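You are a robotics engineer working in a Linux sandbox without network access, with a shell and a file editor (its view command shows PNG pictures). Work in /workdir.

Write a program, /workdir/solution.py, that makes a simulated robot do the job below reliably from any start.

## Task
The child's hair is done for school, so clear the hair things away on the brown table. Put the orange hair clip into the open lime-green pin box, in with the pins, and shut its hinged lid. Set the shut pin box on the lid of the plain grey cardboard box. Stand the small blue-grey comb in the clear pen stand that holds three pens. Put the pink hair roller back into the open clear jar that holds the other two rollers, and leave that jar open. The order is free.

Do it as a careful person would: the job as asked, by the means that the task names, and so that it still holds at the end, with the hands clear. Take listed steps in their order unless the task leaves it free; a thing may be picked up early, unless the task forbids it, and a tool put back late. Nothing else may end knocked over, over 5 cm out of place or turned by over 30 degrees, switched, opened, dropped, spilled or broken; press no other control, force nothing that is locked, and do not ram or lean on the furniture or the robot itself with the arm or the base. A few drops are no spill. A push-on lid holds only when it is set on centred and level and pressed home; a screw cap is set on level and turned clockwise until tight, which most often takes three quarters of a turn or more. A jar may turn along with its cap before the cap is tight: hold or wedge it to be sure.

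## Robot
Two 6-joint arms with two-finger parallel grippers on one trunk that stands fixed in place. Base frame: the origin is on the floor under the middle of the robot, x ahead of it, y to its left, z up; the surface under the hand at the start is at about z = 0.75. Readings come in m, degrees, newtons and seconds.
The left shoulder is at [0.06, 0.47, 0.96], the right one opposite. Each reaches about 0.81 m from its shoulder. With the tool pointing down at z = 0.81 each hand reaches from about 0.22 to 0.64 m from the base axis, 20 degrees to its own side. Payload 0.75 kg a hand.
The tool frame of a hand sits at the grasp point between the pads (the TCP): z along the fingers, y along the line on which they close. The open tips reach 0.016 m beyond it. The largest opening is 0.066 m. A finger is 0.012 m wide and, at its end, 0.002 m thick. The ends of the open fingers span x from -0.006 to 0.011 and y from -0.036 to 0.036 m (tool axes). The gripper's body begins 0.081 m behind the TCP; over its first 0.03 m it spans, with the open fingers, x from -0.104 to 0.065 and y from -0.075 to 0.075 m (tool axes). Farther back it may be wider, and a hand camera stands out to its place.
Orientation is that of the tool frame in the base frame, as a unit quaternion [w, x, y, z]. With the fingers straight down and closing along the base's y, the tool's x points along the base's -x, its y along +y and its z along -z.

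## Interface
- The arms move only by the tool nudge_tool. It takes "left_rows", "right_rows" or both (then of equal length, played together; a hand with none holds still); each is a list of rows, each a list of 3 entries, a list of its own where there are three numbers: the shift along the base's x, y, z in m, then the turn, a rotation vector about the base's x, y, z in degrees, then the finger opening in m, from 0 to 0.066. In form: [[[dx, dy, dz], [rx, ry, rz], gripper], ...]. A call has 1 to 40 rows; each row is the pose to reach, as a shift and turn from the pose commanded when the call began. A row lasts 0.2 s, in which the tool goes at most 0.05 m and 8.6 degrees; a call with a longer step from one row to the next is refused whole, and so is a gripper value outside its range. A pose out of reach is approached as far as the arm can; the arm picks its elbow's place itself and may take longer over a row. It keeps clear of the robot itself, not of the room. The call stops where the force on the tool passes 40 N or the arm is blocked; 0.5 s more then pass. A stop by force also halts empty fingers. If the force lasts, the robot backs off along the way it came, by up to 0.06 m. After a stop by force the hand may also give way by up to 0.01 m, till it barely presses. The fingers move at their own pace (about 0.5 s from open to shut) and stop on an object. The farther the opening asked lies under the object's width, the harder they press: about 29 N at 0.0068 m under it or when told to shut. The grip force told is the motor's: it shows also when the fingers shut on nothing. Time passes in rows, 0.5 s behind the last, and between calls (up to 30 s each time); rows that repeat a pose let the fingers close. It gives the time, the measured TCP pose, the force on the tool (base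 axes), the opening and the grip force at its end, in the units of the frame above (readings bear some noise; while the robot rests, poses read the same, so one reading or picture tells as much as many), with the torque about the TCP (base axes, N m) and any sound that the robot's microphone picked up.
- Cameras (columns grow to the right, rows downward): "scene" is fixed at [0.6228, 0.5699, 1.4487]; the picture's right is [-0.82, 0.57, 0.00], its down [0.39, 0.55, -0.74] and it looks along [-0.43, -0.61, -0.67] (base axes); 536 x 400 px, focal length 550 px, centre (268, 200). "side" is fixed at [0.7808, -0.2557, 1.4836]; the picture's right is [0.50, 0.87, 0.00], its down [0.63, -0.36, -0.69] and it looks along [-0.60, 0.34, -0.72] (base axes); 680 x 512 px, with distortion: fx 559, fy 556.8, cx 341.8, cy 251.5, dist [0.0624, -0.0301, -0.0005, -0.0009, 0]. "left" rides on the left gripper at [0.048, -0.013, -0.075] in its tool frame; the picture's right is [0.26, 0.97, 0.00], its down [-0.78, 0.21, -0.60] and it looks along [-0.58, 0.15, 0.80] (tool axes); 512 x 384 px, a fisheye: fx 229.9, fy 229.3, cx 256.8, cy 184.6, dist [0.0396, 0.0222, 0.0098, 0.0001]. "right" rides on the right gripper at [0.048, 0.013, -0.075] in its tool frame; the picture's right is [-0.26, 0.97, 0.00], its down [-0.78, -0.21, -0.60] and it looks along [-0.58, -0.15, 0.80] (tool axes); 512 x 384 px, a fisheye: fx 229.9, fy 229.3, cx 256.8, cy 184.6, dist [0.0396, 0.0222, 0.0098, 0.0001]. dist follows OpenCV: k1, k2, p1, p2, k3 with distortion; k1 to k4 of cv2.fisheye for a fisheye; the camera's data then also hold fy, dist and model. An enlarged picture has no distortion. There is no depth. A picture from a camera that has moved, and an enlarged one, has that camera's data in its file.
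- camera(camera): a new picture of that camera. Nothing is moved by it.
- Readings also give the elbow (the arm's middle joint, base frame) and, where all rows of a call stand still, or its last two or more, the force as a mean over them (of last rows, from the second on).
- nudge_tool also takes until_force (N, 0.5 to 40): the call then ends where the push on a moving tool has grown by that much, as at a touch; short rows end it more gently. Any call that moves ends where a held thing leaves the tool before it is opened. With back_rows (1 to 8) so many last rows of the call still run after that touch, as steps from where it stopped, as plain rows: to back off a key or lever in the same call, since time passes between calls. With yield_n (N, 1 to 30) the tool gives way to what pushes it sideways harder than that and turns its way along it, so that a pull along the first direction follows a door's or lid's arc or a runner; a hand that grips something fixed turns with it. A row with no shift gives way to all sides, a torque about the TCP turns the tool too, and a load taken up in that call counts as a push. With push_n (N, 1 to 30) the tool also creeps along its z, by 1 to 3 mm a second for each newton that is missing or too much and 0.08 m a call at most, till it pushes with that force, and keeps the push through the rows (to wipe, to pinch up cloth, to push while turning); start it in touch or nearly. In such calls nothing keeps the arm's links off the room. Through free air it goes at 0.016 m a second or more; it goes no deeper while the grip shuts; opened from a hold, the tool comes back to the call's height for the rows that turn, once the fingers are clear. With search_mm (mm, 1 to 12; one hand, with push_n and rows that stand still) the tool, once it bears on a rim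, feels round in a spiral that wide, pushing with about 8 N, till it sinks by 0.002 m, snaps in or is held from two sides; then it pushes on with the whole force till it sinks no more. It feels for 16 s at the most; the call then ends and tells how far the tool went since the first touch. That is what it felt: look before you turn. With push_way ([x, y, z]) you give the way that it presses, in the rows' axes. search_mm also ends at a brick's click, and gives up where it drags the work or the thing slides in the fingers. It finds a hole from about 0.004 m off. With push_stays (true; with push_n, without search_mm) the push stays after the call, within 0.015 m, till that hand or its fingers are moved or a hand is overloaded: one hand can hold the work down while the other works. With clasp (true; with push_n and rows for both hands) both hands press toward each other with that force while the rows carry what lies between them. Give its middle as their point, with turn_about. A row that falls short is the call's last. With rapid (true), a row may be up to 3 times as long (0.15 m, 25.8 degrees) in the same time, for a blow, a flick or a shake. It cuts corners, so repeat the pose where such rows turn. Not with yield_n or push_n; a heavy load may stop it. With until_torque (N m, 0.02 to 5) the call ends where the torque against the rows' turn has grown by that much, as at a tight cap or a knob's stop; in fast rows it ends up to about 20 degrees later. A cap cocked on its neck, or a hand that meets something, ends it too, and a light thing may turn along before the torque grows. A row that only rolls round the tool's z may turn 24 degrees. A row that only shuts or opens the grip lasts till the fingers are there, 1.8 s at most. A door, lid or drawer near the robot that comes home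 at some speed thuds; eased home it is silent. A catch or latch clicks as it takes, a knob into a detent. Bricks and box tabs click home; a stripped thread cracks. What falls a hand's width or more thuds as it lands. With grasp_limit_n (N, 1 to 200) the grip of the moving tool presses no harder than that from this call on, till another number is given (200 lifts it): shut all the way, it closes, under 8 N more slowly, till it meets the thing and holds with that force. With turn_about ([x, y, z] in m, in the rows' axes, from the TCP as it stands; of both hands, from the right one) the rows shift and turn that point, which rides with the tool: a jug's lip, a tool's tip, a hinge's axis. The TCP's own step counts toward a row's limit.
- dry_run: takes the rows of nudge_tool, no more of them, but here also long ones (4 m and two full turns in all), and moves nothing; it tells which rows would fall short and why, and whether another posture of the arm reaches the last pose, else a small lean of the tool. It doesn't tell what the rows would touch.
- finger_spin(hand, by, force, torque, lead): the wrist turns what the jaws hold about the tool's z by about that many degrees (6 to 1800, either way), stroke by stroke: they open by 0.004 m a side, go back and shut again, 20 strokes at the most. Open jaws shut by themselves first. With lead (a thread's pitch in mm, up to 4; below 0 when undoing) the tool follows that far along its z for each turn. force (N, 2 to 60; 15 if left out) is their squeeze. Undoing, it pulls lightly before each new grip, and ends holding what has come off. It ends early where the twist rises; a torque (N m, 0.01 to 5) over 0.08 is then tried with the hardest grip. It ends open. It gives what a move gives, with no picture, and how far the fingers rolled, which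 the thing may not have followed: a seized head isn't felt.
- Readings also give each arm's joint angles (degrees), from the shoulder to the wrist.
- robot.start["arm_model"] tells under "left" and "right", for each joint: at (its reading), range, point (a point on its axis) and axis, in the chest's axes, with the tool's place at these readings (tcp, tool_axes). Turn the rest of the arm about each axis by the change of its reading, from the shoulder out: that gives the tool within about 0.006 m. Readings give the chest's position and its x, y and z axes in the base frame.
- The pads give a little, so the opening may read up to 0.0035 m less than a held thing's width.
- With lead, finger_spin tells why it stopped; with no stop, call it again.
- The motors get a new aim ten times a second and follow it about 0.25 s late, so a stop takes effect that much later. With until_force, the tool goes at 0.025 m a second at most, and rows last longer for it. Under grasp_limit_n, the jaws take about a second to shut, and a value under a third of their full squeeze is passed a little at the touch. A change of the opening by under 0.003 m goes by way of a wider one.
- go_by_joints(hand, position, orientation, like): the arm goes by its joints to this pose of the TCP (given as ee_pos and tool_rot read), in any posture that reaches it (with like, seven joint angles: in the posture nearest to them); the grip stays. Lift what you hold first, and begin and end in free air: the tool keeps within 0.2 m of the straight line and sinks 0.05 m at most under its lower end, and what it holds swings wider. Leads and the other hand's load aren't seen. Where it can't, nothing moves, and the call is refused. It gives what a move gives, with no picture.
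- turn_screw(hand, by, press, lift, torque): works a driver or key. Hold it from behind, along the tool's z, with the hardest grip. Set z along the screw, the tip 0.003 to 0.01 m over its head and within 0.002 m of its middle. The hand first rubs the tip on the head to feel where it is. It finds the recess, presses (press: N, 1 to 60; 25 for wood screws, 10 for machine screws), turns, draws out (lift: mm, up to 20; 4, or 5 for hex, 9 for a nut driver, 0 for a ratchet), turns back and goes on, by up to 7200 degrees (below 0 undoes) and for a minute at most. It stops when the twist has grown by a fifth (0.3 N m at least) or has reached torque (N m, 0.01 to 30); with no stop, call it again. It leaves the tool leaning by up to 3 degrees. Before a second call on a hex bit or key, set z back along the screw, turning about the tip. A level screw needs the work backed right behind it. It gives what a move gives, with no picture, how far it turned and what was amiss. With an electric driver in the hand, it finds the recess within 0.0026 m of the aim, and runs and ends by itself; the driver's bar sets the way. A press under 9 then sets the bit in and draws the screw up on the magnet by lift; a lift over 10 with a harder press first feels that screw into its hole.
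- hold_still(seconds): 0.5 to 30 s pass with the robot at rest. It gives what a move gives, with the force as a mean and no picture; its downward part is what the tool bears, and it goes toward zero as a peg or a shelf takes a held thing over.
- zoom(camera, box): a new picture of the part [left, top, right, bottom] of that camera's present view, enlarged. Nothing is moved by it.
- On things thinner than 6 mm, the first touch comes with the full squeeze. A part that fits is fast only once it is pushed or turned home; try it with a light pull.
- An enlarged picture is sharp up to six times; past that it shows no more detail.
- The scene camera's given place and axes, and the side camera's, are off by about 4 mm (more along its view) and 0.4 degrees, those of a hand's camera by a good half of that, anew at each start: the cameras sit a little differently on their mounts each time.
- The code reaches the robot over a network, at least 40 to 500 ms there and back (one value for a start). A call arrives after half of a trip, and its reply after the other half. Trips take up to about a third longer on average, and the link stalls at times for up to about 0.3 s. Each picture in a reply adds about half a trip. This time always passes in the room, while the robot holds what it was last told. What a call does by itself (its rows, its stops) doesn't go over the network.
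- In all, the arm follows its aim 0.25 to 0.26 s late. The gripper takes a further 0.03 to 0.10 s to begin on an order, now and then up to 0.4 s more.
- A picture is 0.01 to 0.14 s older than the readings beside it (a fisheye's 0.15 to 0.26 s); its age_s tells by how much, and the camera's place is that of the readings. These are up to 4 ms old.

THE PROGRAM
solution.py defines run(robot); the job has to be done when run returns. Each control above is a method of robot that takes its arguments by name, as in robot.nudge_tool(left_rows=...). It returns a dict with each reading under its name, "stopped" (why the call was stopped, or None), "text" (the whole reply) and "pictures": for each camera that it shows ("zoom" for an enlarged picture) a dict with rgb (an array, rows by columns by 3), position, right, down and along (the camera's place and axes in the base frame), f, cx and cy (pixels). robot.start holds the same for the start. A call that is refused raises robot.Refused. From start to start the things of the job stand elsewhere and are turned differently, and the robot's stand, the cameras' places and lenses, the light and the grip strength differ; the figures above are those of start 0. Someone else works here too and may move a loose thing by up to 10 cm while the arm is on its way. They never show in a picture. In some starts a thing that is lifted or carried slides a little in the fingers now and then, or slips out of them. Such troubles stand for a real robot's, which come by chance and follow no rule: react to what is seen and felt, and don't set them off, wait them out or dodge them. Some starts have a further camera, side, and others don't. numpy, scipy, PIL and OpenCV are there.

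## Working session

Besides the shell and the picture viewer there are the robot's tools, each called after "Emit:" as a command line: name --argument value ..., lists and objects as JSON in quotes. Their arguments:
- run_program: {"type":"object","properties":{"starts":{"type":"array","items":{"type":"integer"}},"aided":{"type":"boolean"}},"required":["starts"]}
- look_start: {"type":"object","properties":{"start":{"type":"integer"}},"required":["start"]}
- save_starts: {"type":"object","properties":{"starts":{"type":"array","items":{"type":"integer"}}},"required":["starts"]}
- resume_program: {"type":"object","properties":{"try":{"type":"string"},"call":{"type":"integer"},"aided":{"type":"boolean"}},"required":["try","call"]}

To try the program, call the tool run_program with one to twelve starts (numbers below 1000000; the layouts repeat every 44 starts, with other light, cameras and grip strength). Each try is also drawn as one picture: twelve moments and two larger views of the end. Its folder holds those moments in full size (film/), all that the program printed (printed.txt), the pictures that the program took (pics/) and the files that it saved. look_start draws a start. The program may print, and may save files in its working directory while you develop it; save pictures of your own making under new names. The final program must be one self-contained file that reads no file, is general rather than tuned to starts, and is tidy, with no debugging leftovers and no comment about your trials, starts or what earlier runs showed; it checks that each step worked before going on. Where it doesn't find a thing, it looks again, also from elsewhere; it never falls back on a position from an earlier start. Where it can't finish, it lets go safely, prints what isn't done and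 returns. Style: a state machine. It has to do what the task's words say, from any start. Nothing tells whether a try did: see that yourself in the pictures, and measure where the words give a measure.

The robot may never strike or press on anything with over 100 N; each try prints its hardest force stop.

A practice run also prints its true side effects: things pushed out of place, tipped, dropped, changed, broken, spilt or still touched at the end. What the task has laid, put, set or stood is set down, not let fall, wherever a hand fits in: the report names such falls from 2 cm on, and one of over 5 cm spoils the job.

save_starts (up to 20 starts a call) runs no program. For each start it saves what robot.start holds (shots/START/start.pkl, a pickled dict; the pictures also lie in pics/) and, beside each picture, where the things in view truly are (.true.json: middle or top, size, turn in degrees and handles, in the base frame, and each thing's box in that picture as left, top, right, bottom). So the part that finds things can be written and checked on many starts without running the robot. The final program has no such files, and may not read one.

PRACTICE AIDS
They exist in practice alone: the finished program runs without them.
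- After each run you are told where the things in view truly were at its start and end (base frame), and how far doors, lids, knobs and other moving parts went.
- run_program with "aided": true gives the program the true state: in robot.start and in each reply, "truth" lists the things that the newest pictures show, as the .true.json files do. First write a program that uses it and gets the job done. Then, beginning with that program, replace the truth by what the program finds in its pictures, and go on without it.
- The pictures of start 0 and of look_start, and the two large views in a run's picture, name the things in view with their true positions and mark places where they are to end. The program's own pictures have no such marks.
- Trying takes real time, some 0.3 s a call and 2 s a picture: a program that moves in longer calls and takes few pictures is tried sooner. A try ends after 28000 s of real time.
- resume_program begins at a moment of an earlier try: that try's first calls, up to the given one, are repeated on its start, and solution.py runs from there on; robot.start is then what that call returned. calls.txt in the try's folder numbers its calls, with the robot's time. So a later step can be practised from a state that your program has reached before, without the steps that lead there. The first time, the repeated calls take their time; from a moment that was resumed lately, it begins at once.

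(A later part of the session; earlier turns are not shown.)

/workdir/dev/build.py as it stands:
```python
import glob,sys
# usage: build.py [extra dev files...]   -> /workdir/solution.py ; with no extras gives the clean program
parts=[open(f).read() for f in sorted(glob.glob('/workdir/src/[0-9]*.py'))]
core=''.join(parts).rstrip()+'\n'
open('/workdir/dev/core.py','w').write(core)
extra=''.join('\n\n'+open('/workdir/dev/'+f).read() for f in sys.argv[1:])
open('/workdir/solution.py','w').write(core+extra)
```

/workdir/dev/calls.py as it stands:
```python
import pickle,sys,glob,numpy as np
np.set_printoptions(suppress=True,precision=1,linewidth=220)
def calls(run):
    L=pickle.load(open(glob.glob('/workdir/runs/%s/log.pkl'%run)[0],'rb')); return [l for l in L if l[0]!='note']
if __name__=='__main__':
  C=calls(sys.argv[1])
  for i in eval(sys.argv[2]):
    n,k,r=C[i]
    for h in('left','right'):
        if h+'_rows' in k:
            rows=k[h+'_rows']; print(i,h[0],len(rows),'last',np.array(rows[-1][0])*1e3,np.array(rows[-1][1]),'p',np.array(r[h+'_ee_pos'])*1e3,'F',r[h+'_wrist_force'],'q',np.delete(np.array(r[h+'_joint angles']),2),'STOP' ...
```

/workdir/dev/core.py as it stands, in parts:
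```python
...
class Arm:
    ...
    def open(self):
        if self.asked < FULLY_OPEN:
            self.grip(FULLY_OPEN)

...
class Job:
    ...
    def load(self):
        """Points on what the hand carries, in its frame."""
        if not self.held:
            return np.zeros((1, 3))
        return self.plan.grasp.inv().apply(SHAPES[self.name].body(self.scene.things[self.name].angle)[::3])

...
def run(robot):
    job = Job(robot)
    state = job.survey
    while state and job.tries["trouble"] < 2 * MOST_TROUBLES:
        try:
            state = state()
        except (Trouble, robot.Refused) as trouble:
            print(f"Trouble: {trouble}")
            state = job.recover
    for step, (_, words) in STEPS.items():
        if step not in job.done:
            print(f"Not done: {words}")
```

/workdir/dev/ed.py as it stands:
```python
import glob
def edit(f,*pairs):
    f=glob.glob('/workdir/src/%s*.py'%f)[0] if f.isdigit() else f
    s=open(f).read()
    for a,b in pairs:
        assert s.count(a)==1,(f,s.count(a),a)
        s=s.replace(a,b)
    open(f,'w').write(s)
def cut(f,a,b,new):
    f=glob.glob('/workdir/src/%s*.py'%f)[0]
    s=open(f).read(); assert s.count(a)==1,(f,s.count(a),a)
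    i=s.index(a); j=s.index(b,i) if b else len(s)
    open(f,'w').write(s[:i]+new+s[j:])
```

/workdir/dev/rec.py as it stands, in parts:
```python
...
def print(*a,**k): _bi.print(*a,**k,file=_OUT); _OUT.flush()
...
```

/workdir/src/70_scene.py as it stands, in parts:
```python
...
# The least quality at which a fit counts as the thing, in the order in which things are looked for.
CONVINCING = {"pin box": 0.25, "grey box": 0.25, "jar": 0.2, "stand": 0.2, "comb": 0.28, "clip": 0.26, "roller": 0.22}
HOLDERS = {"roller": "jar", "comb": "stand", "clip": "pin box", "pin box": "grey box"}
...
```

```bash
cd /workdir/dev; sed -i 's/"clip": 0.26/"clip": 0.3/' ../src/70_scene.py; sed -n '/pick comb/,/choose comb/p' ../runs/033_start10/out.txt | cut -c1-220; python3 calls.py 033_start10 'range(64,82)'; cat ../src/30_arm.py
```

```text
== pick comb call 61
  follow comb #64  [0.3 0.9] -0.8° q0.58 
  follow comb #68  [ 0.1 -0.1] 0.1° q0.55 
  touch #72 True z 1.3 F 12.1
  lowered #72 err [ 0.3 -1.5  0.8] 0.5°
   !! stopped 74 stopped in row 2 (left hand): the force on the tool passed its limit at 40  e134
  grip #75 28.0 z 1.2
== deliver comb call 77
  hold #78  28.0 q 0.53 0.49 0.43 [-0.1  0.3  1.6] -1.0°
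  placing stand (454,263,108) tilt 75 az 0 cam up rel [-19.   -9.   69.8] 0.8s
  hold #82  27.8 q 0.37 0.43 0.40 [-1.3  0.2  4.8] 0.3°
  confirm stand True [0.6 1.1] q0.39
  placing stand (455,264,108) tilt 75 az 0 cam up rel [-19.   -9.   69.8] 0.9s
  lowered #88 err [ 0.7 -0.2 -1. ] 0.2°
== verify comb call 92
  follow stand #99  [-0.2 -2.1] 0.2° q0.49 
  stowed comb True
== choose comb call 99
65 l 3 last [0. 0. 0.] [0 0 0] p [265.3 246.7 853.5] F [6.8, -5.6, -4.4] q [ 51.2   2.3 130.9  -8.4  43.6  54.8] 
66 l 4 last [ -2.8   8.6 -55.7] [ 2.6  2.3 -0.9] p [263.  252.1 806.7] F [1.0, -3.6, 6.1] q [ 50.8   9.9 133.2  -9.8  35.3  55.4] 
67 l 2 last [  2.5  -1.7 -10. ] [-0.9 -0.   0.4] p [266.1 250.5 796.7] F [1.5, -3.8, 6.5] q [ 50.2  11.8 133.3  -9.4  32.7  54.9] 
69 l 4 last [  0.2  -0.7 -18.6] [-0.1 -0.3 -0.1] p [267.2 250.  777.2] F [2.5, -2.2, 6.3] q [ 50.1  15.5 133.6 -10.8  28.5  56.5] 
70 l 2 last [-2.3 -1.7 -7.1] [-0.1  0.2 -0.5] p [265.2 249.9 769.8] F [1.7, 0.7, 6.0] q [ 50.4  16.9 133.7 -11.2  27.3  56.9] 
71 l 1 last [ 1.7  0.2 -2.1] [-0.3 -0.1  0.3] p [266.2 248.  767.8] F [1.6, -3.8, 6.4] q [ 50.4  17.2 133.7 -11.3  26.2  57. ] 
72 l 1 last [ 3.8 -4.7 -0.5] [-0.6 -0.5 -0. ] p [266.  247.7 767. ] F [-7.7, 6.7, 12.1] q [ 50.3  17.4 133.7 -11.1  26.   56.8] 
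73 l 3 last [0. 0. 0.] [0 0 0] p [266.8 249.6 766.9] F [-4.6, 8.7, 18.8] q [ 50.3  17.4 133.8 -11.9  26.3  58.1] 
74 l 3 last [0. 0. 0.] [0 0 0] p [266.9 250.9 767. ] F [5.4, -5.3, -4.3] q [ 49.8  17.4 133.8 -11.   26.4  56.7] STOP
75 l 3 last [0. 0. 0.] [0 0 0] p [266.5 251.5 766.9] F [-4.5, 2.6, -0.7] q [ 49.8  17.4 133.8 -10.7  26.5  56.4] 
77 l 6 last [ 3.5 -3.1 38. ] [-0.8 -1.1  0.1] p [267.5 252.3 797.3] F [-1.2, 3.0, -11.2] q [ 49.8  11.6 133.5  -9.8  32.3  54.7] 
79 l 29 last [151.7  79.2 153.8] [ 72.3 -16.4 -81.6] p [423.5 323.5 961.8] F [-0.9, -2.9, 6.3] q [ 47.4   3.3 128.9 -79.4  58.9   0.8] 
80 l 11 last [ 28.4 -62.9 -19.3] [ 55.1  -2.7 -43.6] p [452.4 259.3 941.1] F [1.7, -2.7, 6.8] q [  45.6   12.2  135.1 -125.3   54.5  -27. ] 
81 l 1 last [-1.  -3.2 -5.1] [-0.4 -0.2 -0.5] p [452.7 259.4 935.8] F [3.4, -1.2, 6.1] q [  45.5   13.2  135.2 -126.    55.2  -25.6] 
# ---------------------------------------------------------------- arms

# A hand's frame has the tool's axes and its origin midway between the fingertips.
TIPS = Pose([0.003, 0, 0.016])
FULLY_OPEN, FIRST_TOUCH, SQUEEZE = 0.066, 2, 20
# An upward force that is more than the joints' friction reads while the hand sinks.
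BEARING = 9

# A finger by distance from its tip: half its width, and its inner and outer face beyond half the opening.
FINGER = np.array([[0.0, 0.0052, 0.0, 0.0023], [0.01, 0.0083, 0.0007, 0.007], [0.03, 0.0145, 0.002, 0.0165],
                   [0.05, 0.0205, 0.003, 0.025], [0.062, 0.026, 0.003, 0.027], [0.1, 0.026, 0.003, 0.027]])
TIP_OUTLINE = np.array([[0.0109, 0.0166, -0.03], [0.0052, 0.0023, 0], [0.0052, 0, 0], [-0.0045, 0, 0],
                        [-0.0147, 0.0027, -0.03]])


# In an arm with a straighter elbow than this, friction alone reads as a large force while shoulder and elbow turn
# against each other.
STRETCHED = 48 * RAD


def bent(q, least):
    """Joint positions drawn in towards the shoulder until the elbow is bent by at least so much."""
    return q + np.maximum(least - q[..., 2:3], 0) * [0, -0.43, 1, 0, -0.57, 0]


def unstretched(path):
    """The path, continued until the arm is no longer stretched: up by the shoulder, then down by the elbow."""
    last, lack = path[-1], STRETCHED - path[-1, 2]
    if lack <= 0:
        return path
    lifted = last + [0, -0.43 * lack - 0.01, -0.005, 0, 0.43 * lack, 0]
    return np.vstack([path, np.linspace(last, lifted, 5)[1:], np.linspace(lifted, bent(last, STRETCHED), 6)[1:]])


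def strain(q):
    """The cost of a stretched arm."""
    return 3 * np.clip((STRETCHED + 8 * RAD - q[..., 2]) / (20 * RAD), 0, None) ** 2


class Arm:
    """One arm: its kinematics, what its joints' friction does, and how far its readings are off."""

    def __init__(self, robot, name):
        self.robot, self.name = robot, name
        model = robot.start["arm_model"][name]
        point = np.array(model["point"])
        self.shoulder = point[1] + robot.start["chest position"]
        upper = point[3] - point[1]
        self.lengths = norm(upper), norm(point[5] - point[3]), norm(np.array(model["tcp"]) - point[5])
        self.crook = np.arctan2(norm(upper[:2]), upper[2]) - model["at"][1] * RAD
        low, high = np.array(model["range"])[[0, 1, 3, 4, 5, 6]].T
        self.low = np.maximum(low + 4, [-180, -180, 29, -180, 12, -180]) * RAD
        self.high = (high - [4, 2.5, 25, 4, 4, 4]) * RAD
        self.clicked = False
        self.read(robot.start)
        self.asked = min(self.opening, FULLY_OPEN)
        self.mount = (self.reading @ TIPS).inv() @ View(robot.start["pictures"][name]).pose

        # Friction: a joint's aim leads it the way it last moved, and must cross a dead band to turn it round.
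        self.band = np.array([0.13, 1.3, 0.38, 0.13, 0.2, 0.15]) * RAD
        self._assume_rest(np.array([0, 0.6, 0, 0, 0, 0]))

        # Joint offsets (6), the map's frame against the base (6), the camera's mount (6), sag (2).
        self.errors = np.zeros(20)
        self.error_cov = np.diag(np.r_[[3 * RAD] * 6, [0.006] * 3, [0.4 * RAD] * 3,
                                       [0.0025] * 3, [0.25 * RAD] * 3, [1.5 * RAD] * 2] ** 2)
        tcp = self._slopes(lambda e: self.true_pose(self.q, e))[:3] * (np.arange(20) < 6)
        self.errors, self.error_cov = kalman(self.errors, self.error_cov, tcp, np.zeros(3), 0.006 ** 2 * np.eye(3))

    def read(self, reply):
        w, x, y, z = reply[self.name + "_tool_rot"]
        self.reading = Pose(reply[self.name + "_ee_pos"], Rotation.from_quat([x, y, z, w]).as_matrix())
        self.q = self.inverse(self.reading)
        self.opening, self.push = reply[self.name + "_opening"], reply[self.name + "_wrist_force"][2]
        self.clicked = self.clicked or "click" in str(reply.get("heard"))

    # Kinematics of the TCP, in the robot's own frame.

    def _links(self, q):
        swing = turn(2, q[..., 0])
        upper, fore = swing @ turn(1, q[..., 1] + self.crook), swing @ turn(1, q[..., 1] + q[..., 2])
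        return upper, fore, fore @ turn(2, q[..., 3]) @ turn(1, q[..., 4]) @ turn(2, q[..., 5])

    def forward(self, q):
        links = self._links(q)
        return Pose(self.shoulder + sum(n * M[..., 2] for n, M in zip(self.lengths, links)), links[2])

    def skeleton(self, q):
        """Shoulder, elbow, wrist and TCP."""
        steps = [n * M[..., 2] for n, M in zip(self.lengths, self._links(q))]
        return self.shoulder + np.cumsum(np.stack([0 * steps[0]] + steps, -2), -2)

    def inverse(self, pose):
        a, b, c = self.lengths
        wrist = pose.p - c * pose.R[..., 2] - self.shoulder
        bend = np.arccos(np.clip((norm(wrist) ** 2 - a * a - b * b) / (2 * a * b), -1, 1))
        lean = np.arctan2(norm(wrist[..., :2]), wrist[..., 2]) - np.arctan2(b * np.sin(bend), a + b * np.cos(bend))
        swing = np.arctan2(wrist[..., 1], wrist[..., 0])
        W = (turn(2, swing) @ turn(1, lean + bend)).swapaxes(-1, -2) @ pose.R
        return np.stack([swing, lean - self.crook, bend + self.crook, np.arctan2(W[..., 1, 2], W[..., 0, 2]),
                         np.arccos(np.clip(W[..., 2, 2], -1, 1)), np.arctan2(W[..., 2, 1], -W[..., 2, 0])], -1)

    def slack(self, q):
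        """How far the joints are from their limits, a straight elbow and a straight wrist; below 0 is out."""
        return np.minimum(q - self.low, self.high - q).min(-1)

    # The hand's true pose, in the map's frame.

    def _load(self, q):
        """Gravity's pull on each joint, about 1 in a middling posture."""
        upper, fore = np.sin(q[..., 1] + self.crook), np.sin(q[..., 1] + q[..., 2])
        return np.stack(np.broadcast_arrays(0, upper + 0.6 * fore, fore, 0, 0, 0), -1)

    def _offsets(self, q, errors):
        return errors[:6] + (self._load(q) - 1) * np.r_[0, errors[18:], 0, 0, 0]

    @staticmethod
    def _map_frame(errors):
        middle = Pose([0.45, 0, TABLE])
        return middle.nudged(errors[6:12]) @ middle.inv()

    def true_pose(self, q, errors=None):
        errors = self.errors if errors is None else errors
        return self._map_frame(errors) @ self.forward(q + self._offsets(q, errors)) @ TIPS

    def joints_for(self, pose):
        q = self.inverse(self._map_frame(self.errors).inv() @ pose @ TIPS.inv())
        return q - self._offsets(q, self.errors)

    def raised(self, q, rise, slant=0):
        """Joint positions on the hand's way up, at first on a slant, as nearly as the joints allow."""
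        heights = np.linspace(0, rise, 2 + int(rise / 0.014))[:, None]
        path = self.joints_for(self.true_pose(q).shifted(heights * UP + np.minimum(heights, 0.05) * slant))
        path = bent(np.where(np.abs(path - q).max(0) < 1.2, path, q), min(q[2] - 0.5 * RAD, STRETCHED))
        return np.clip(path, np.minimum(self.low, q), np.maximum(self.high, q))

    @property
    def pose(self):
        return self.true_pose(self.q)

    def lens_pose(self, errors=None):
        """The camera's pose in the hand's frame."""
        return self.mount.nudged((self.errors if errors is None else errors)[12:18])

    def _camera(self, errors):
        return self.true_pose(self.q, errors) @ self.lens_pose(errors)

    def _slopes(self, pose_of):
        here = pose_of(self.errors)
        return np.array([here.step_to(pose_of(self.errors + e)) for e in 1e-5 * np.eye(20)]).T / 1e-5

    def hide_in(self, view):
        """Marks what this arm covers in a fixed camera's picture."""
        joints, cube = self.skeleton(self.q), grid(*[[-1, 1]] * 3)
        for a, b in zip(joints[:2], joints[1:]):
            view.hide(np.vstack([a + 0.05 * cube, b + 0.05 * cube]))
        view.hide(self.pose.apply(np.vstack([cube * [0.085, 0.075, 0.05] + [-0.03, 0, -0.15],
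                                             cube * [0.015, 0.045, 0.005], cube * 0.04 + [0, 0, -0.22]])))

    def hide_fingers(self, view):
        """Marks what the fingers and their rail cover in this hand's own picture."""
        own = view.at(self.lens_pose())
        back, half, inner, outer = np.array([np.interp(np.arange(0, 0.1, 0.005), FINGER[:, 0], c) for c in FINGER.T])
        for side in (-1, 1):
            own.hide(np.vstack([np.stack([s * (x + 0.0004), side * (self.opening / 2 + y), 0.0004 - back], -1)
                                for s in (-1, 1) for x, y in ((half, inner), (0.003 + 0.55 * half, outer))]))
        rows, columns = np.indices(view.hidden.shape)
        view.hidden[(rows > 0.8 * len(rows)) | (np.hypot(columns - view.c[0], rows - view.c[1]) > 1.1 * view.f[0])] = 1

    def find_fingertips(self, views):
        """Learns how the camera sits on its mount from the outline of the fully open fingers."""
        red, _, blue = np.mean([v.rgb for v in views], 0, dtype=np.float32).transpose(2, 0, 1)
        backdrop = blur(np.minimum(red + 1.5 * np.abs(red - blue), 190), 0.7)
        own, shift = views[0].at(self.lens_pose()), np.zeros(3)
        for span, count in ((0.007, 19), (0.001, 7), (0.0003, 7)):
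            shifts = shift + grid(*[np.linspace(-span, span, count)] * 3)
            contrast = 0
            for side, (start, points) in itertools.product((1, -1), ((0, 16), (2, 6), (3, 16))):
                ends = (TIP_OUTLINE[start:start + 2] + [0, FULLY_OPEN / 2, 0]) * [1, side, 1]
                px = np.float32(own.project(np.linspace(*ends, points + 2)[1:-1] - shifts[:, None]))
                out = np.float32(side * unit(px[:, -1:] - px[:, :1])[..., ::-1] * [-1, 1])
                outside, inside = (cv2.remap(backdrop, px + s * out, None, cv2.INTER_LINEAR) for s in (1, -1))
                contrast = contrast + (outside - inside).sum(1)
            shift = shifts[contrast.argmax()]
        H = self._slopes(lambda e: self.lens_pose(e).inv())[:3]
        self.errors, self.error_cov = kalman(self.errors, self.error_cov, H, -shift @ own.pose.R,
                                             0.0004 ** 2 * np.eye(3))

    def locate(self, view, table):
        """Finds the true pose of this hand's picture on the map and learns the arm's errors from it."""
        self.reading = view.pose @ (TIPS @ self.mount).inv()
        self.q = self.inverse(self.reading)
        self.hide_fingers(view)
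        H, before = self._slopes(self._camera), self.errors
        found = table.locate(view.at(self._camera(before)), H @ self.error_cov @ H.T)
        if found:
            noise = found[1] + np.diag([0.0002 ** 2] * 3 + [(0.06 * RAD) ** 2] * 3)
            for _ in range(2):
                H = self._slopes(self._camera)
                miss = self._camera(self.errors).step_to(found[0]) + H @ (self.errors - before)
                self.errors, cov = kalman(before, self.error_cov, H, miss, noise)
            self.error_cov = cov
        view.pose = self._camera(self.errors)
        return found is not None

    # Moving.

    def _without_droop(self, q):
        return q - self._load(q) * np.array([0, 1.2, 0.4, 0, 0, 0]) * RAD

    def _assume_rest(self, way):
        self.way, self.lead = way, way * self.band
        self.aim = self.forward(self._without_droop(self.q) + self.lead)

    def _send(self, aims, **options):
        """Plays the joints' aims as rows, in as many calls as that takes; gives why it stopped, if it did."""
        poses = self.forward(np.array(aims))
        index = 0
        while index < len(poses):
            rows, last = [], np.zeros(6)
            while index < len(poses) and len(rows) < 36 and norm(last[3:]) < 110 * RAD:
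                step = self.aim.step_to(poses[index])
                parts = int(max(norm(step[:3] - last[:3]) / 0.048, norm(step[3:] - last[3:]) / (8.2 * RAD))) + 1
                rows += list(np.linspace(last, step, parts + 1)[1:])
                last, index = step, index + 1
            rows = [[r[:3].tolist(), (r[3:] / RAD).tolist(), self.asked] for r in rows]
            reply = self.robot.nudge_tool(**{self.name + "_rows": rows}, **options)
            self.read(reply)
            self.aim = poses[index - 1]
            if reply["stopped"]:
                return reply["stopped"]
        return None

    def follow(self, path, touching=False, retries=4):
        """Runs through joint positions, with the aims leading by as much as friction holds the joints back."""
        start = self.q
        way, last, aims = self.way, start, []
        for q in path:
            moves = np.abs(q - last) > 0.05 * RAD
            way, last = np.where(moves, np.sign(q - last), way), np.where(moves, q, last)
            aims.append(self._without_droop(q) + self.lead + (way - self.way) * self.band)
        stopped = self._send(aims)
        travel = np.abs(self.q - start)
        self.error_cov[range(6), range(6)] += (0.12 * RAD) ** 2 * np.minimum(travel / (15 * RAD), 3)
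        self.error_cov[range(6, 9), range(6, 9)] += 0.0004 ** 2 * min(travel.max() / (15 * RAD), 3)
        if stopped:
            self._assume_rest(np.zeros(6))
            if "force" in stopped and self.q[2] < STRETCHED + 4 * RAD and retries and not touching:
                return self.follow(path[norm(path - self.q).argmin():], retries=retries - 1)
            raise Trouble(f"the {self.name} arm stopped: {stopped}")
        self.way, self.lead = way, aims[-1] - self._without_droop(path[-1] if touching else self.q)

    def line_to(self, goal, speed=0.012):
        """The joint positions along a straight line; speed is in metres a row."""
        step = self.pose.step_to(goal)
        count = int(max(norm(step[:3]) / speed, norm(step[3:]) / (5 * RAD))) + 1
        return self.joints_for(self.pose.nudged(np.linspace(0, 1, count + 1)[1:, None] * step))

    def move(self, goal, speed=0.012, within=None, touching=False):
        """Goes straight to the goal; with within, corrects until it is that near, height counting half."""
        path = self.line_to(goal, speed)
        if self.slack(path).min() < min(-2 * RAD, self.slack(self.q) - RAD):
            raise Trouble(f"the {self.name} arm can't reach along that line")
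        self.follow(path, touching)
        for _ in range(4 if within else 0):
            if norm((goal.p - self.pose.p) * [1, 1, 0.5]) < within:
                break
            self.follow(self.line_to(goal, 0.002))

    def grip(self, opening, force=SQUEEZE):
        """Sets the fingers and waits for them; gives the opening that they reach."""
        self.asked = float(np.clip(opening, 0, FULLY_OPEN))
        rows = [[[0, 0, 0], [0, 0, 0], self.asked]] * 3
        for _ in range(2):
            reply = self.robot.nudge_tool(**{self.name + "_rows": rows}, grasp_limit_n=force)
            self.read(reply)
            if not reply["stopped"]:
                break
            self._assume_rest(np.zeros(6))
        return self.opening

    def open(self):
        if self.asked < FULLY_OPEN:
            self.grip(FULLY_OPEN)

    def touch_down(self, start, farthest):
        """Sinks from the start in short moves until the hand or its load bears on something; tells whether it does."""
        bearing = max(self.push + 2.5, BEARING)
        for depth in np.arange(0.0025, farthest, 0.0025):
            self.move(start.shifted(-depth * UP), touching=True)
            if self.push > bearing:
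                return True
        return False
```

```bash
cd /workdir/dev; cat > fin.py <<'E'
# final truth of the job's things relative to their holders
import pickle,glob,sys,numpy as np
for d in sorted(sum([glob.glob('/workdir/runs/'+a) for a in sys.argv[1:]],[])):
    C=[l for l in pickle.load(open(d+'/log.pkl','rb')) if l[0]!='note']; T={}
    for l in C:
        for t in l[2].get('truth') or []: T[t['name']]=t
    if not T: continue
    c=T['fine comb']; s=T['pen stand']
    print(d.split('/')[-1],'comb',((np.array(c['centre'])-s['centre'])[:2]*1e3).round(),c['foot_top_z'],'tilt',c['tilt'])
E
python3 fin.py '03[123]_*'
```

```text
031_start1 comb [ -6. -16.] [0.754, 0.848] tilt 18
031_start17 comb [ -6. -16.] [0.754, 0.85] tilt 162
031_start18 comb [ -8. -13.] [0.754, 0.848] tilt 162
031_start19 comb [ -5. -16.] [0.758, 0.854] tilt 18
031_start24 comb [ -7. -15.] [0.754, 0.849] tilt 163
031_start3 comb [ -5. -16.] [0.758, 0.852] tilt 162
031_start30 comb [ -4. -16.] [0.759, 0.853] tilt 161
031_start38 comb [ -8. -14.] [0.754, 0.848] tilt 162
032_start10 comb [-16.  -9.] [0.754, 0.85] tilt 17
032_start18 comb [ -6. -17.] [0.754, 0.849] tilt 162
032_start22 comb [-15.  -6.] [0.754, 0.848] tilt 163
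032_start35 comb [ -6. -15.] [0.754, 0.849] tilt 17
032_start38 comb [ -8. -14.] [0.754, 0.848] tilt 162
032_start6 comb [ -8. -14.] [0.754, 0.848] tilt 162
032_start7 comb [ -6. -15.] [0.754, 0.848] tilt 162
032_start8 comb [-15.  -4.] [0.754, 0.848] tilt 162
033_start10 comb [-14.  -9.] [0.754, 0.848] tilt 17
033_start11 comb [ -4. -17.] [0.76, 0.854] tilt 161
033_start12 comb [-15. -10.] [0.756, 0.851] tilt 162
033_start15 comb [-169.  -30.] [0.75, 0.753] tilt 90
033_start16 comb [-16.  -8.] [0.754, 0.849] tilt 163
033_start21 comb [-15.  -6.] [0.754, 0.848] tilt 162
033_start22 comb [-15.  -5.] [0.754, 0.848] tilt 162
033_start23 comb [-169.  -30.] [0.75, 0.753] tilt 90
```

```bash
cd /workdir; cat src/60_plan.py
```

```text
# ---------------------------------------------------------------- choosing grasps and places

# The hand behind its fingers: the rail, the camera, the housing opposite it and the wrist, as low and high corners.
HAND_BOXES = np.array([[[-0.031, -0.077, -0.119], [0.028, 0.077, -0.088]], [[0, -0.03, -0.125], [0.062, 0.03, -0.086]],
                       [[-0.118, -0.025, -0.16], [0, 0.025, -0.103]], [[-0.038, -0.035, -0.29], [0.032, 0.035, -0.119]]])
HAND_CORNERS = np.vstack([grid(*box.T) for box in HAND_BOXES])
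# The robot's base plate and shoulders, with the margin that it keeps from them.
ROBOT_BODY = np.vstack([grid(np.arange(0.06, 0.18, 0.028), np.arange(-0.55, 0.56, 0.02), [0.79, 0.83, 0.868]),
                        grid([0.125], np.outer([1, -1], np.arange(0.41, 0.54, 0.02)).ravel(), np.arange(0.89, 1.05, 0.02))])
RISE, STAND_OFF = 0.03 * UP, 0.055
SLANTS = np.vstack([np.zeros(3), 0.6 * turn(2, np.arange(8) * np.pi / 4)[:, :, 0]])

# Hand poses in a thing's frame, each with a cost, the opening to come with, and the thing's width between the pads.
Grasps = namedtuple("Grasps", "hands costs openings widths")
# Poses for a thing, each with a cost and the shift to where its way in begins, and how far the fingers may open there.
Places = namedtuple("Places", "poses costs rises play")
Plan = namedtuple("Plan", "cost arm place rise grasp opening width", defaults=[None] * 6)
NO_PLAN = Plan(np.inf)


def hand_gap(hands, opening, points):
    """How far each hand pose stays from the points and, but for its fingertips, from the table."""
    p, R = hands.p.reshape(-1, 3), hands.R.reshape(-1, 3, 3)
    half = np.broadcast_to(np.float32(opening) / 2, len(p))
    gaps = np.minimum((R[:, 2] @ HAND_CORNERS.T).min(1), 0.017 - half * np.abs(R[:, 2, 1])) + p[:, 2] - TABLE
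    for part in (np.s_[i:i + 24] for i in range(0, len(p), 24)):
        middles = p[part] - 0.13 * R[part, :, 2]
        near = points[(np.abs(points - middles.mean(0)) < 0.18 + np.ptp(middles, axis=0)).all(1)]
        if len(near):
            axes = np.float32(R[part].transpose(2, 0, 1))
            x, y, z = axes @ np.float32(near.T) - (axes * np.float32(p[part])).sum(-1, keepdims=True)
            y, back = np.abs(y), np.clip(-z, 0, 0.058)
            out = y - half[part, None]
            beside = 0.95 * (np.abs(x) - 0.0052 - 0.335 * back + 0.2 * np.maximum(out, 0))
            across = np.maximum(0.05 * back - out, 0.9 * (out - 0.0023 - 0.455 * back))
            gap = np.maximum(np.maximum(beside, across), np.maximum(z, -0.1 - z))
            for low, high in np.float32(HAND_BOXES):
                gap = np.minimum(gap, np.maximum(np.maximum(np.maximum(low[0] - x, x - high[0]), y - high[1]),
                                                 np.maximum(low[2] - z, z - high[2])))
            gaps[part] = np.minimum(gaps[part], gap.min(1))
    return gaps.reshape(hands.p.shape[:-1])


def gap_cost(gap):
    return np.where(gap > 0, 6 * np.clip(1 - gap / 0.009, 0, 1) ** 2 + 0.5 * np.clip(1 - gap / 0.025, 0, 1), np.inf)


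def lowering_cost(hands, rises, openings, points):
    """The cost of how near the hands come to the points on their way in to these poses."""
    rises, openings = np.broadcast_to(rises, hands.p.shape), np.broadcast_to(openings, len(hands))
    keys = np.round(np.c_[hands.p * 2000, hands.R.reshape(-1, 9) * 50, rises * 200, openings * 200])
    _, first, same = np.unique(keys, axis=0, return_index=True, return_inverse=True)
    hands, rises, openings, gaps = hands[first], rises[first], openings[first], np.ones(len(first))
    for share in np.linspace(0, 1, 2 + int(norm(rises).max() / 0.02)) ** 1.5:
        left = gaps > 0
        gaps[left] = np.minimum(gaps[left], hand_gap(hands[left].shifted(share * rises[left]), openings[left], points))
    return gap_cost(gaps)[same.ravel()]


def reach_cost(arm, hands, rises=RISE):
    """The cost of how near the arm comes to its limits, and of how poorly its camera sees the table."""
    low, high = arm.joints_for(hands), arm.joints_for(hands.shifted(rises))
    slack = np.where(np.abs(high - low).max(-1) < 1, np.minimum(arm.slack(low), arm.slack(high)), -1)
    view = np.arccos(np.clip(-hands.R[..., 2, :] @ arm.mount.R[:, 2], -1, 1))
    return np.where(slack > 0, 2 * np.clip(1 - slack / (14 * RAD), 0, 1) ** 2 + strain(low) + 0.3 * view ** 4, np.inf)


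def pinches(spots, pitches, rolls=(0,)):
    """Hand poses and their costs; a spot is where the lowest fingertip corner's level is met, and a heading."""
    index, flip, pitch, roll = grid(range(len(spots)), [0, np.pi], np.array(pitches) * RAD, np.array(rolls) * RAD).T
    spots = np.array(spots, float)[index.astype(int)]
    R = turn(2, spots[:, 3] + flip) @ turn(0, roll) @ turn(1, pitch) @ DOWNWARD
    lift = 0.0052 * np.abs(np.sin(pitch)) + 0.012 * np.abs(np.sin(roll))
    return Pose(spots[:, :3] + lift[:, None] * UP, R), 0.5 * pitch ** 2 + (roll / (11 * RAD)) ** 2


def grasps_of(name, seen):
    """The ways to take a thing as it stands or lies."""
    pose, pitches = seen.pose, range(-50, 51, 5)

    def spot(x, y, z, heading=0.0):
        return [*pose.apply(np.array([[x, y, z]]))[0], pose.yaw + heading]

    if name == "comb":
        ends = [spot(side * (COMB_LENGTH / 2 - 0.011), 0, 0) for side in (1, -1)]
        (hands, costs), opening, width = pinches(ends, pitches), 0.048, COMB_WIDTH
    elif name == "clip":
        # Across its middle, or else by its ends with the fingertips level.
        middle = [*spot(-0.001, 0, 0.005)[:2], pose.apply(SHAPES[name].body())[:, 2].min() + 0.001]
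        hands, costs = pinches([middle + [pose.yaw], middle + [pose.yaw + np.pi / 2]], pitches, range(-12, 13, 4))
        by_ends = np.abs(hands.R[:, :, 1] @ pose.R[:, 0]) > 0.5
        costs += by_ends * np.where(np.abs(hands.R[:, 2, 1]) < RAD, 2, 1000)
        opening, width = np.where(by_ends, [[FULLY_OPEN], [0.05]], [[0.028], [0.012]])
    elif name == "roller" and upright(pose):
        top = pose.apply(ROLLER[np.argsort(pose.apply(ROLLER)[:, 2])[20:]]).mean(0) - 0.01 * UP
        spots = [[*top, heading] for heading in np.arange(12) * np.pi / 12]
        (hands, costs), opening, width = pinches(spots, range(-42, 43, 6)), 0.044, 2 * ROLLER_RADIUS
    elif name == "roller":
        ends = [[*spot(0, 0, z)[:2], spot(0, 0, z)[2] - 0.006, np.arctan2(pose.R[1, 2], pose.R[0, 2])]
                for z in (0.01, ROLLER_HEIGHT - 0.01)]
        (hands, costs), opening, width = pinches(ends, pitches), 0.044, 2 * ROLLER_RADIUS
    elif seen.angle < 10 * RAD:
        beside_tab = [spot(side * x, 0.0007, z) for side in (1, -1) for x, z in ((0.01, 0.005), (0.015, 0.008), (0.02, 0.011))]
        (hands, costs), opening, width = pinches(beside_tab, pitches), FULLY_OPEN, 0.059
        costs += ((pose.inv() @ hands).p[:, 0] / 0.015) ** 4 / 3
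    else:
        # The open box is taken by a wall, with the pads upright: a twist as they close would toss the pins.
        sides = [spot(side * 0.03, y, 0.011, np.pi / 2) for side in (1, -1) for y in (-0.014, -0.005)]
        front = [spot(x, -0.0267, 0.011) for x in (-0.015, 0, 0.015)]
        (hands, costs), opening, width = pinches(sides + front, range(-54, 55, 3)), 0.018, 0.0025
    useful = costs < 100
    return Grasps((pose.inv() @ hands)[useful], *(each[useful] for each in np.broadcast_arrays(costs, opening, width)))


def picking_costs(arm, grasps, pose, points):
    hands = pose @ grasps.hands
    costs = grasps.costs + reach_cost(arm, hands)
    able = np.isfinite(costs)
    if able.any():
        costs[able] += lowering_cost(hands[able], RISE, grasps.openings[able], points)
    return costs


def placing_costs(arm, grasps, places, points, wanted=True):
    """The cost of each place, one a column, for each wanted grasp."""
    hands = places.poses[None] @ grasps.hands[:, None]
    costs = np.where(np.reshape(wanted, (-1, 1)), places.costs + reach_cost(arm, hands, places.rises), np.inf)
    g, p = np.nonzero(np.isfinite(costs))
    if len(g):
        costs[g, p] += lowering_cost(hands[g, p], places.rises[p], grasps.widths[g] + places.play, points)
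    return costs


def room(poses, body, points, way=UP):
    """How far a thing stays from the points on its way in to each pose, all of them at one height."""
    above = points[points[:, 2] > poses[0].apply(body)[:, 2].min()]
    flat = np.eye(3) - np.outer(way, way)
    return cKDTree(above @ flat).query(poses.apply(body) @ flat)[0].min(-1)


def varied(poses, costs, rises, play, turns=Pose()[None]):
    """Each of the poses in each of the thing's own equivalent turns."""
    a, b = grid(np.flatnonzero(np.isfinite(costs)), range(len(turns))).astype(int).T
    return Places(poses[a] @ turns[b], costs[a], np.broadcast_to(rises, poses.p.shape)[a], play)


def about(middle, *rotations):
    """Every combination of the rotations, as turns about the middle point."""
    R = np.array([np.linalg.multi_dot([np.eye(3), *combination]) for combination in itertools.product(*rotations)])
    return Pose(middle, R) @ Pose(-np.array(middle))


HALF_TURNS = [turn(axis, [0, np.pi]) for axis in range(3)]
ROLLER_TURNS = about([0, 0, ROLLER_HEIGHT / 2], turn(2, np.arange(24) * np.pi / 12), HALF_TURNS[0])


def places_in_jar(jar, points):
    """Beside the other rollers: in where there is most room, then a little towards the middle for the fingers."""
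    spots = grid(*[np.arange(-0.02, 0.0201, 0.001)] * 2)
    spots = spots[norm(spots) < 0.02]
    gaps = room(jar @ standing(*spots.T, z=JAR_FLOOR), circle(ROLLER_RADIUS, 0), points)
    entry = spots[gaps.argmax()]
    inwards, fall = grid([0, 0.002], np.arange(0.002, 0.024, 0.003)).T
    poses = jar @ standing(*(entry - inwards[:, None] * unit(entry)).T, z=JAR_FLOOR + fall)
    rises = (jar @ standing(*entry, z=JAR_HEIGHT + 0.02)).p - poses.p
    return varied(poses, (fall / 0.014) ** 2 + 7 * (fall > 0.018) + (inwards / 0.003) ** 2, rises, 0.004, ROLLER_TURNS)


def places_in_stand(stand, points):
    """Upright or leaning a little; room counts most at the rim, since lower down the pens and walls guide it."""
    points = points[norm(points - stand.p - 0.07 * UP) < 0.1]
    edge = np.linspace([COMB_LENGTH / 2, -COMB_WIDTH / 2, 0], [COMB_LENGTH / 2, COMB_WIDTH / 2, 0], 11)
    middle = COMB_THICKNESS / 2 * UP
    spots = grid(np.arange(-0.029, 0.0291, 0.001), np.arange(-0.018, 0.0181, 0.003))
    found = []
    for yaw, lean, height in grid(np.arange(24) * np.pi / 12, [0, 10 * RAD], [0.002, 0.011, 0.019]):
        tilted = Pose(R=turn(1, lean + np.pi / 2)) @ Pose(-edge[5] - middle)
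        poses = stand @ standing(0, 0, yaw, STAND_FLOOR + height) @ standing(*spots.T, z=0) @ tilted
        way = -poses.R[0, :, 0]
        deep, high = (room(poses, edge + middle, points[points[:, 2] > TABLE + level], way) - COMB_THICKNESS / 2
                      for level in (0, 0.055))
        costs = gap_cost(np.minimum(high, deep + 0.005)) + 0.1 * gap_cost(deep) + (height / 0.019) ** 2
        found.append((costs.min(), poses.p[costs.argmin()], poses.R[0], way * (STAND_HEIGHT + 0.015 - height)))
    costs, p, R, rises = map(np.array, zip(*found))
    costs[costs > costs.min() + 5] = np.inf
    return varied(Pose(p, R), costs, rises, 0.008, about(middle, HALF_TURNS[0], HALF_TURNS[2]))


def places_in_box(box, clip, points):
    lying = Pose([0, 0, 0.006], turn(2, -clip.yaw) @ clip.R) @ Pose([0, 0, -0.006])
    y, yaw, tip, roll = grid([-0.005, 0], np.arange(-45, 46, 15) * RAD, [-0.2, 0, 0.2], [-0.25, 0, 0.25]).T
    height = BOX_FLOOR + 0.008 + 0.02 * np.abs(tip) + 0.008 * np.abs(roll)
    poses = box @ standing(0, y, yaw, height) @ Pose(R=turn(1, tip) @ turn(0, roll)) @ lying
    costs = 0.5 * gap_cost(room(poses, SHAPES["clip"].body(), points) - 0.001) + (tip / 0.2) ** 2 + (roll / 0.35) ** 2
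    return varied(poses, costs, RISE, 0.007, about([0, 0, 0], HALF_TURNS[2]))


def places_on_grey_box(grey_box):
    yaw = np.arange(24) * np.pi / 12
    return varied(grey_box @ standing(0, 0, yaw, GREY_BOX_HEIGHT), 0.4 * np.sin(2 * yaw) ** 2, RISE, 0.007)


def sway_cost(arm, start, end, grasp):
    """The cost of how far a load that could spill tips half way between these joint positions."""
    tilt = np.arccos(np.clip((arm.true_pose((start + end) / 2).R[..., 2, :] * grasp.R[..., 2, :]).sum(-1), -1, 1))
    return np.where(tilt < 35 * RAD, (tilt / (12 * RAD)) ** 2, np.inf)


def best_plan(arms, grasps, pose, places, pick_points, place_points, spills):
    """The cheapest way for one arm to take the thing from its pose to one of the places."""
    plans = []
    for arm in arms:
        picking = picking_costs(arm, grasps, pose, pick_points)
        costs = picking[:, None] + placing_costs(arm, grasps, places, place_points, picking < picking.min() + 5)
        g, p = np.nonzero(np.isfinite(costs))
        if len(g):
            start, end = (arm.joints_for(at @ grasps.hands[g]) for at in (pose, places.poses[p]))
            costs = costs[g, p] + 0.15 * np.abs(end - start).max(-1) ** 2
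            if spills:
                costs += sway_cost(arm, start, end, grasps.hands[g])
            g, p = g[costs.argmin()], p[costs.argmin()]
            plans.append(Plan(costs.min(), arm, places.poses[p], places.rises[p],
                              grasps.hands[g], grasps.openings[g], grasps.widths[g]))
    return min(plans, key=lambda plan: plan.cost, default=NO_PLAN)


def cost_by_pose(arms, hands, costs, poses):
    """For a thing at each of the poses, the least cost over the arms and over the hand poses in its frame."""
    least = np.full(len(poses), np.inf)
    for arm, cost in zip(arms, costs):
        for index in np.argsort(cost)[:30]:
            if np.isfinite(cost[index]):
                least = np.minimum(least, cost[index] + reach_cost(arm, poses @ hands[index]))
    return least


def lid_sweep(angle):
    """A fingertip's way, in the pin box's frame, from behind the open lid round the hinge to the shut lid's top."""
    angles = (angle + 24 * RAD) * (1 - np.linspace(0, 1, 91) ** 1.3)
    return HINGE + turn(0, -angles) @ [0, -0.047, SHUT_HEIGHT - BOX_HEIGHT]


def plan_shutting(arms, box, points):
    """The cheapest arm and hand orientation to swing the lid shut with; the plan's place is where it sets out."""
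    sweep = box.pose.apply(lid_sweep(box.angle))
    hands, costs = pinches([[0, 0, 0, box.pose.yaw + k * np.pi / 6] for k in range(6)], range(-45, 46, 15), (-12, 0, 12))
    start = Pose(sweep[0], hands.R)
    costs = 0.5 * costs + lowering_cost(start, RISE, 0, np.vstack([points, box.pose.apply(SHAPES["pin box"].body(box.angle))]))
    costs += sum(gap_cost(hand_gap(Pose(tip, hands.R), 0, points)) for tip in sweep[[40, 65, 90]])
    costs += 3 * np.clip(hands.R[:, :, 2] @ box.pose.R[:, 1], 0, 1) ** 2
    plans = []
    for arm in arms:
        path = arm.joints_for(Pose(sweep[:, None], hands.R))
        total = costs + np.max([reach_cost(arm, Pose(tip, hands.R)) for tip in sweep[::18]], 0)
        total[np.ptp(path, axis=0).max(-1) > 1.2] = np.inf
        plans.append(Plan(total.min(), arm, start[total.argmin()], RISE))
    return min(plans, key=lambda plan: plan.cost)


def vantage(arm, target, distance, heading, points):
    """A hand pose that looks down at the target, as steeply as the arm can, with its cost."""
    tilt, further = grid(np.arange(0, 51, 10) * RAD, [0, 0.03, 0.06]).T
    R = turn(2, np.arctan2(*(target - arm.shoulder)[1::-1])) @ turn(1, -tilt) @ turn(2, heading) @ DOWNWARD
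    hands = Pose(target + 0.015 * R[..., 0] - (distance + further)[:, None] * R[..., 2], R)
    joints = arm.joints_for(hands)
    able = (arm.slack(joints) > 2 * RAD) & (hand_gap(hands, FULLY_OPEN, points) > 0.025)
    costs = np.where(able, tilt ** 2 + 5 * further + strain(joints), np.inf)
    return costs.min(), hands[costs.argmin()]


def clearance(hands, opening, load, points):
    """How far each hand pose keeps the hand and its load from the points and from the table."""
    carried = hands.apply(load)
    near = points[((points > carried.min((0, 1)) - 0.04) & (points < carried.max((0, 1)) + 0.04)).all(1)]
    gaps = cKDTree(np.vstack([near, [0, 0, 0]])).query(carried)[0]
    return np.minimum(np.minimum(gaps, carried[..., 2] - TABLE).min(-1), hand_gap(hands, opening, points))


def route(arm, goal, load, points, pace):
    """Joint positions up, across and down to the goal, no higher than it takes to keep the hand and its load clear."""
    def gaps(path):
        return clearance(arm.true_pose(path), arm.opening, load, points)

    def ease(q, slant):
        return np.minimum(gaps(arm.raised(q, 0.06, slant)), 0.014).mean() - 0.001 * norm(slant)

    ends, best = (arm.q, arm.joints_for(goal)), (0.004, None)
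    slants = [SLANTS[0] if ease(q, SLANTS[0]) > 0.013 else max(SLANTS, key=lambda slant: ease(q, slant)) for q in ends]
    for level in TABLE + np.arange(0, 0.31, 0.025):
        up, down = (unstretched(arm.raised(q, max(level - pose.p[2], 0), slant))
                    for q, pose, slant in zip(ends, (arm.pose, goal), slants))
        count = 2 * int(np.abs((down[-1] - up[-1]) * [1, 1, 1, 0.7, 0.7, 0.6]).max() / pace) + 3
        across = np.linspace(up[-1], down[-1], count)
        gap = gaps(across).min()
        if gap > best[0] and all(leg.min() > min(0.003, leg[0] - 0.001) for leg in (gaps(up), gaps(down))):
            best = gap, np.vstack([up[1:], across[::2], down[::-1]])
            if gap > 0.022:
                break
    if best[1] is None or arm.slack(ends[1]) < -2 * RAD:
        raise Trouble(f"the {arm.name} arm finds no clear way")
    return best[1]
```

```bash
cd /workdir/dev; python3 - <<'E'
from ed import *
edit('80',('except (Trouble, robot.Refused) as trouble:','except (Trouble, robot.Refused, np.linalg.LinAlgError) as trouble:'))
E
python3 build.py x_trace.py rec.py
```

```text
(no output)
```

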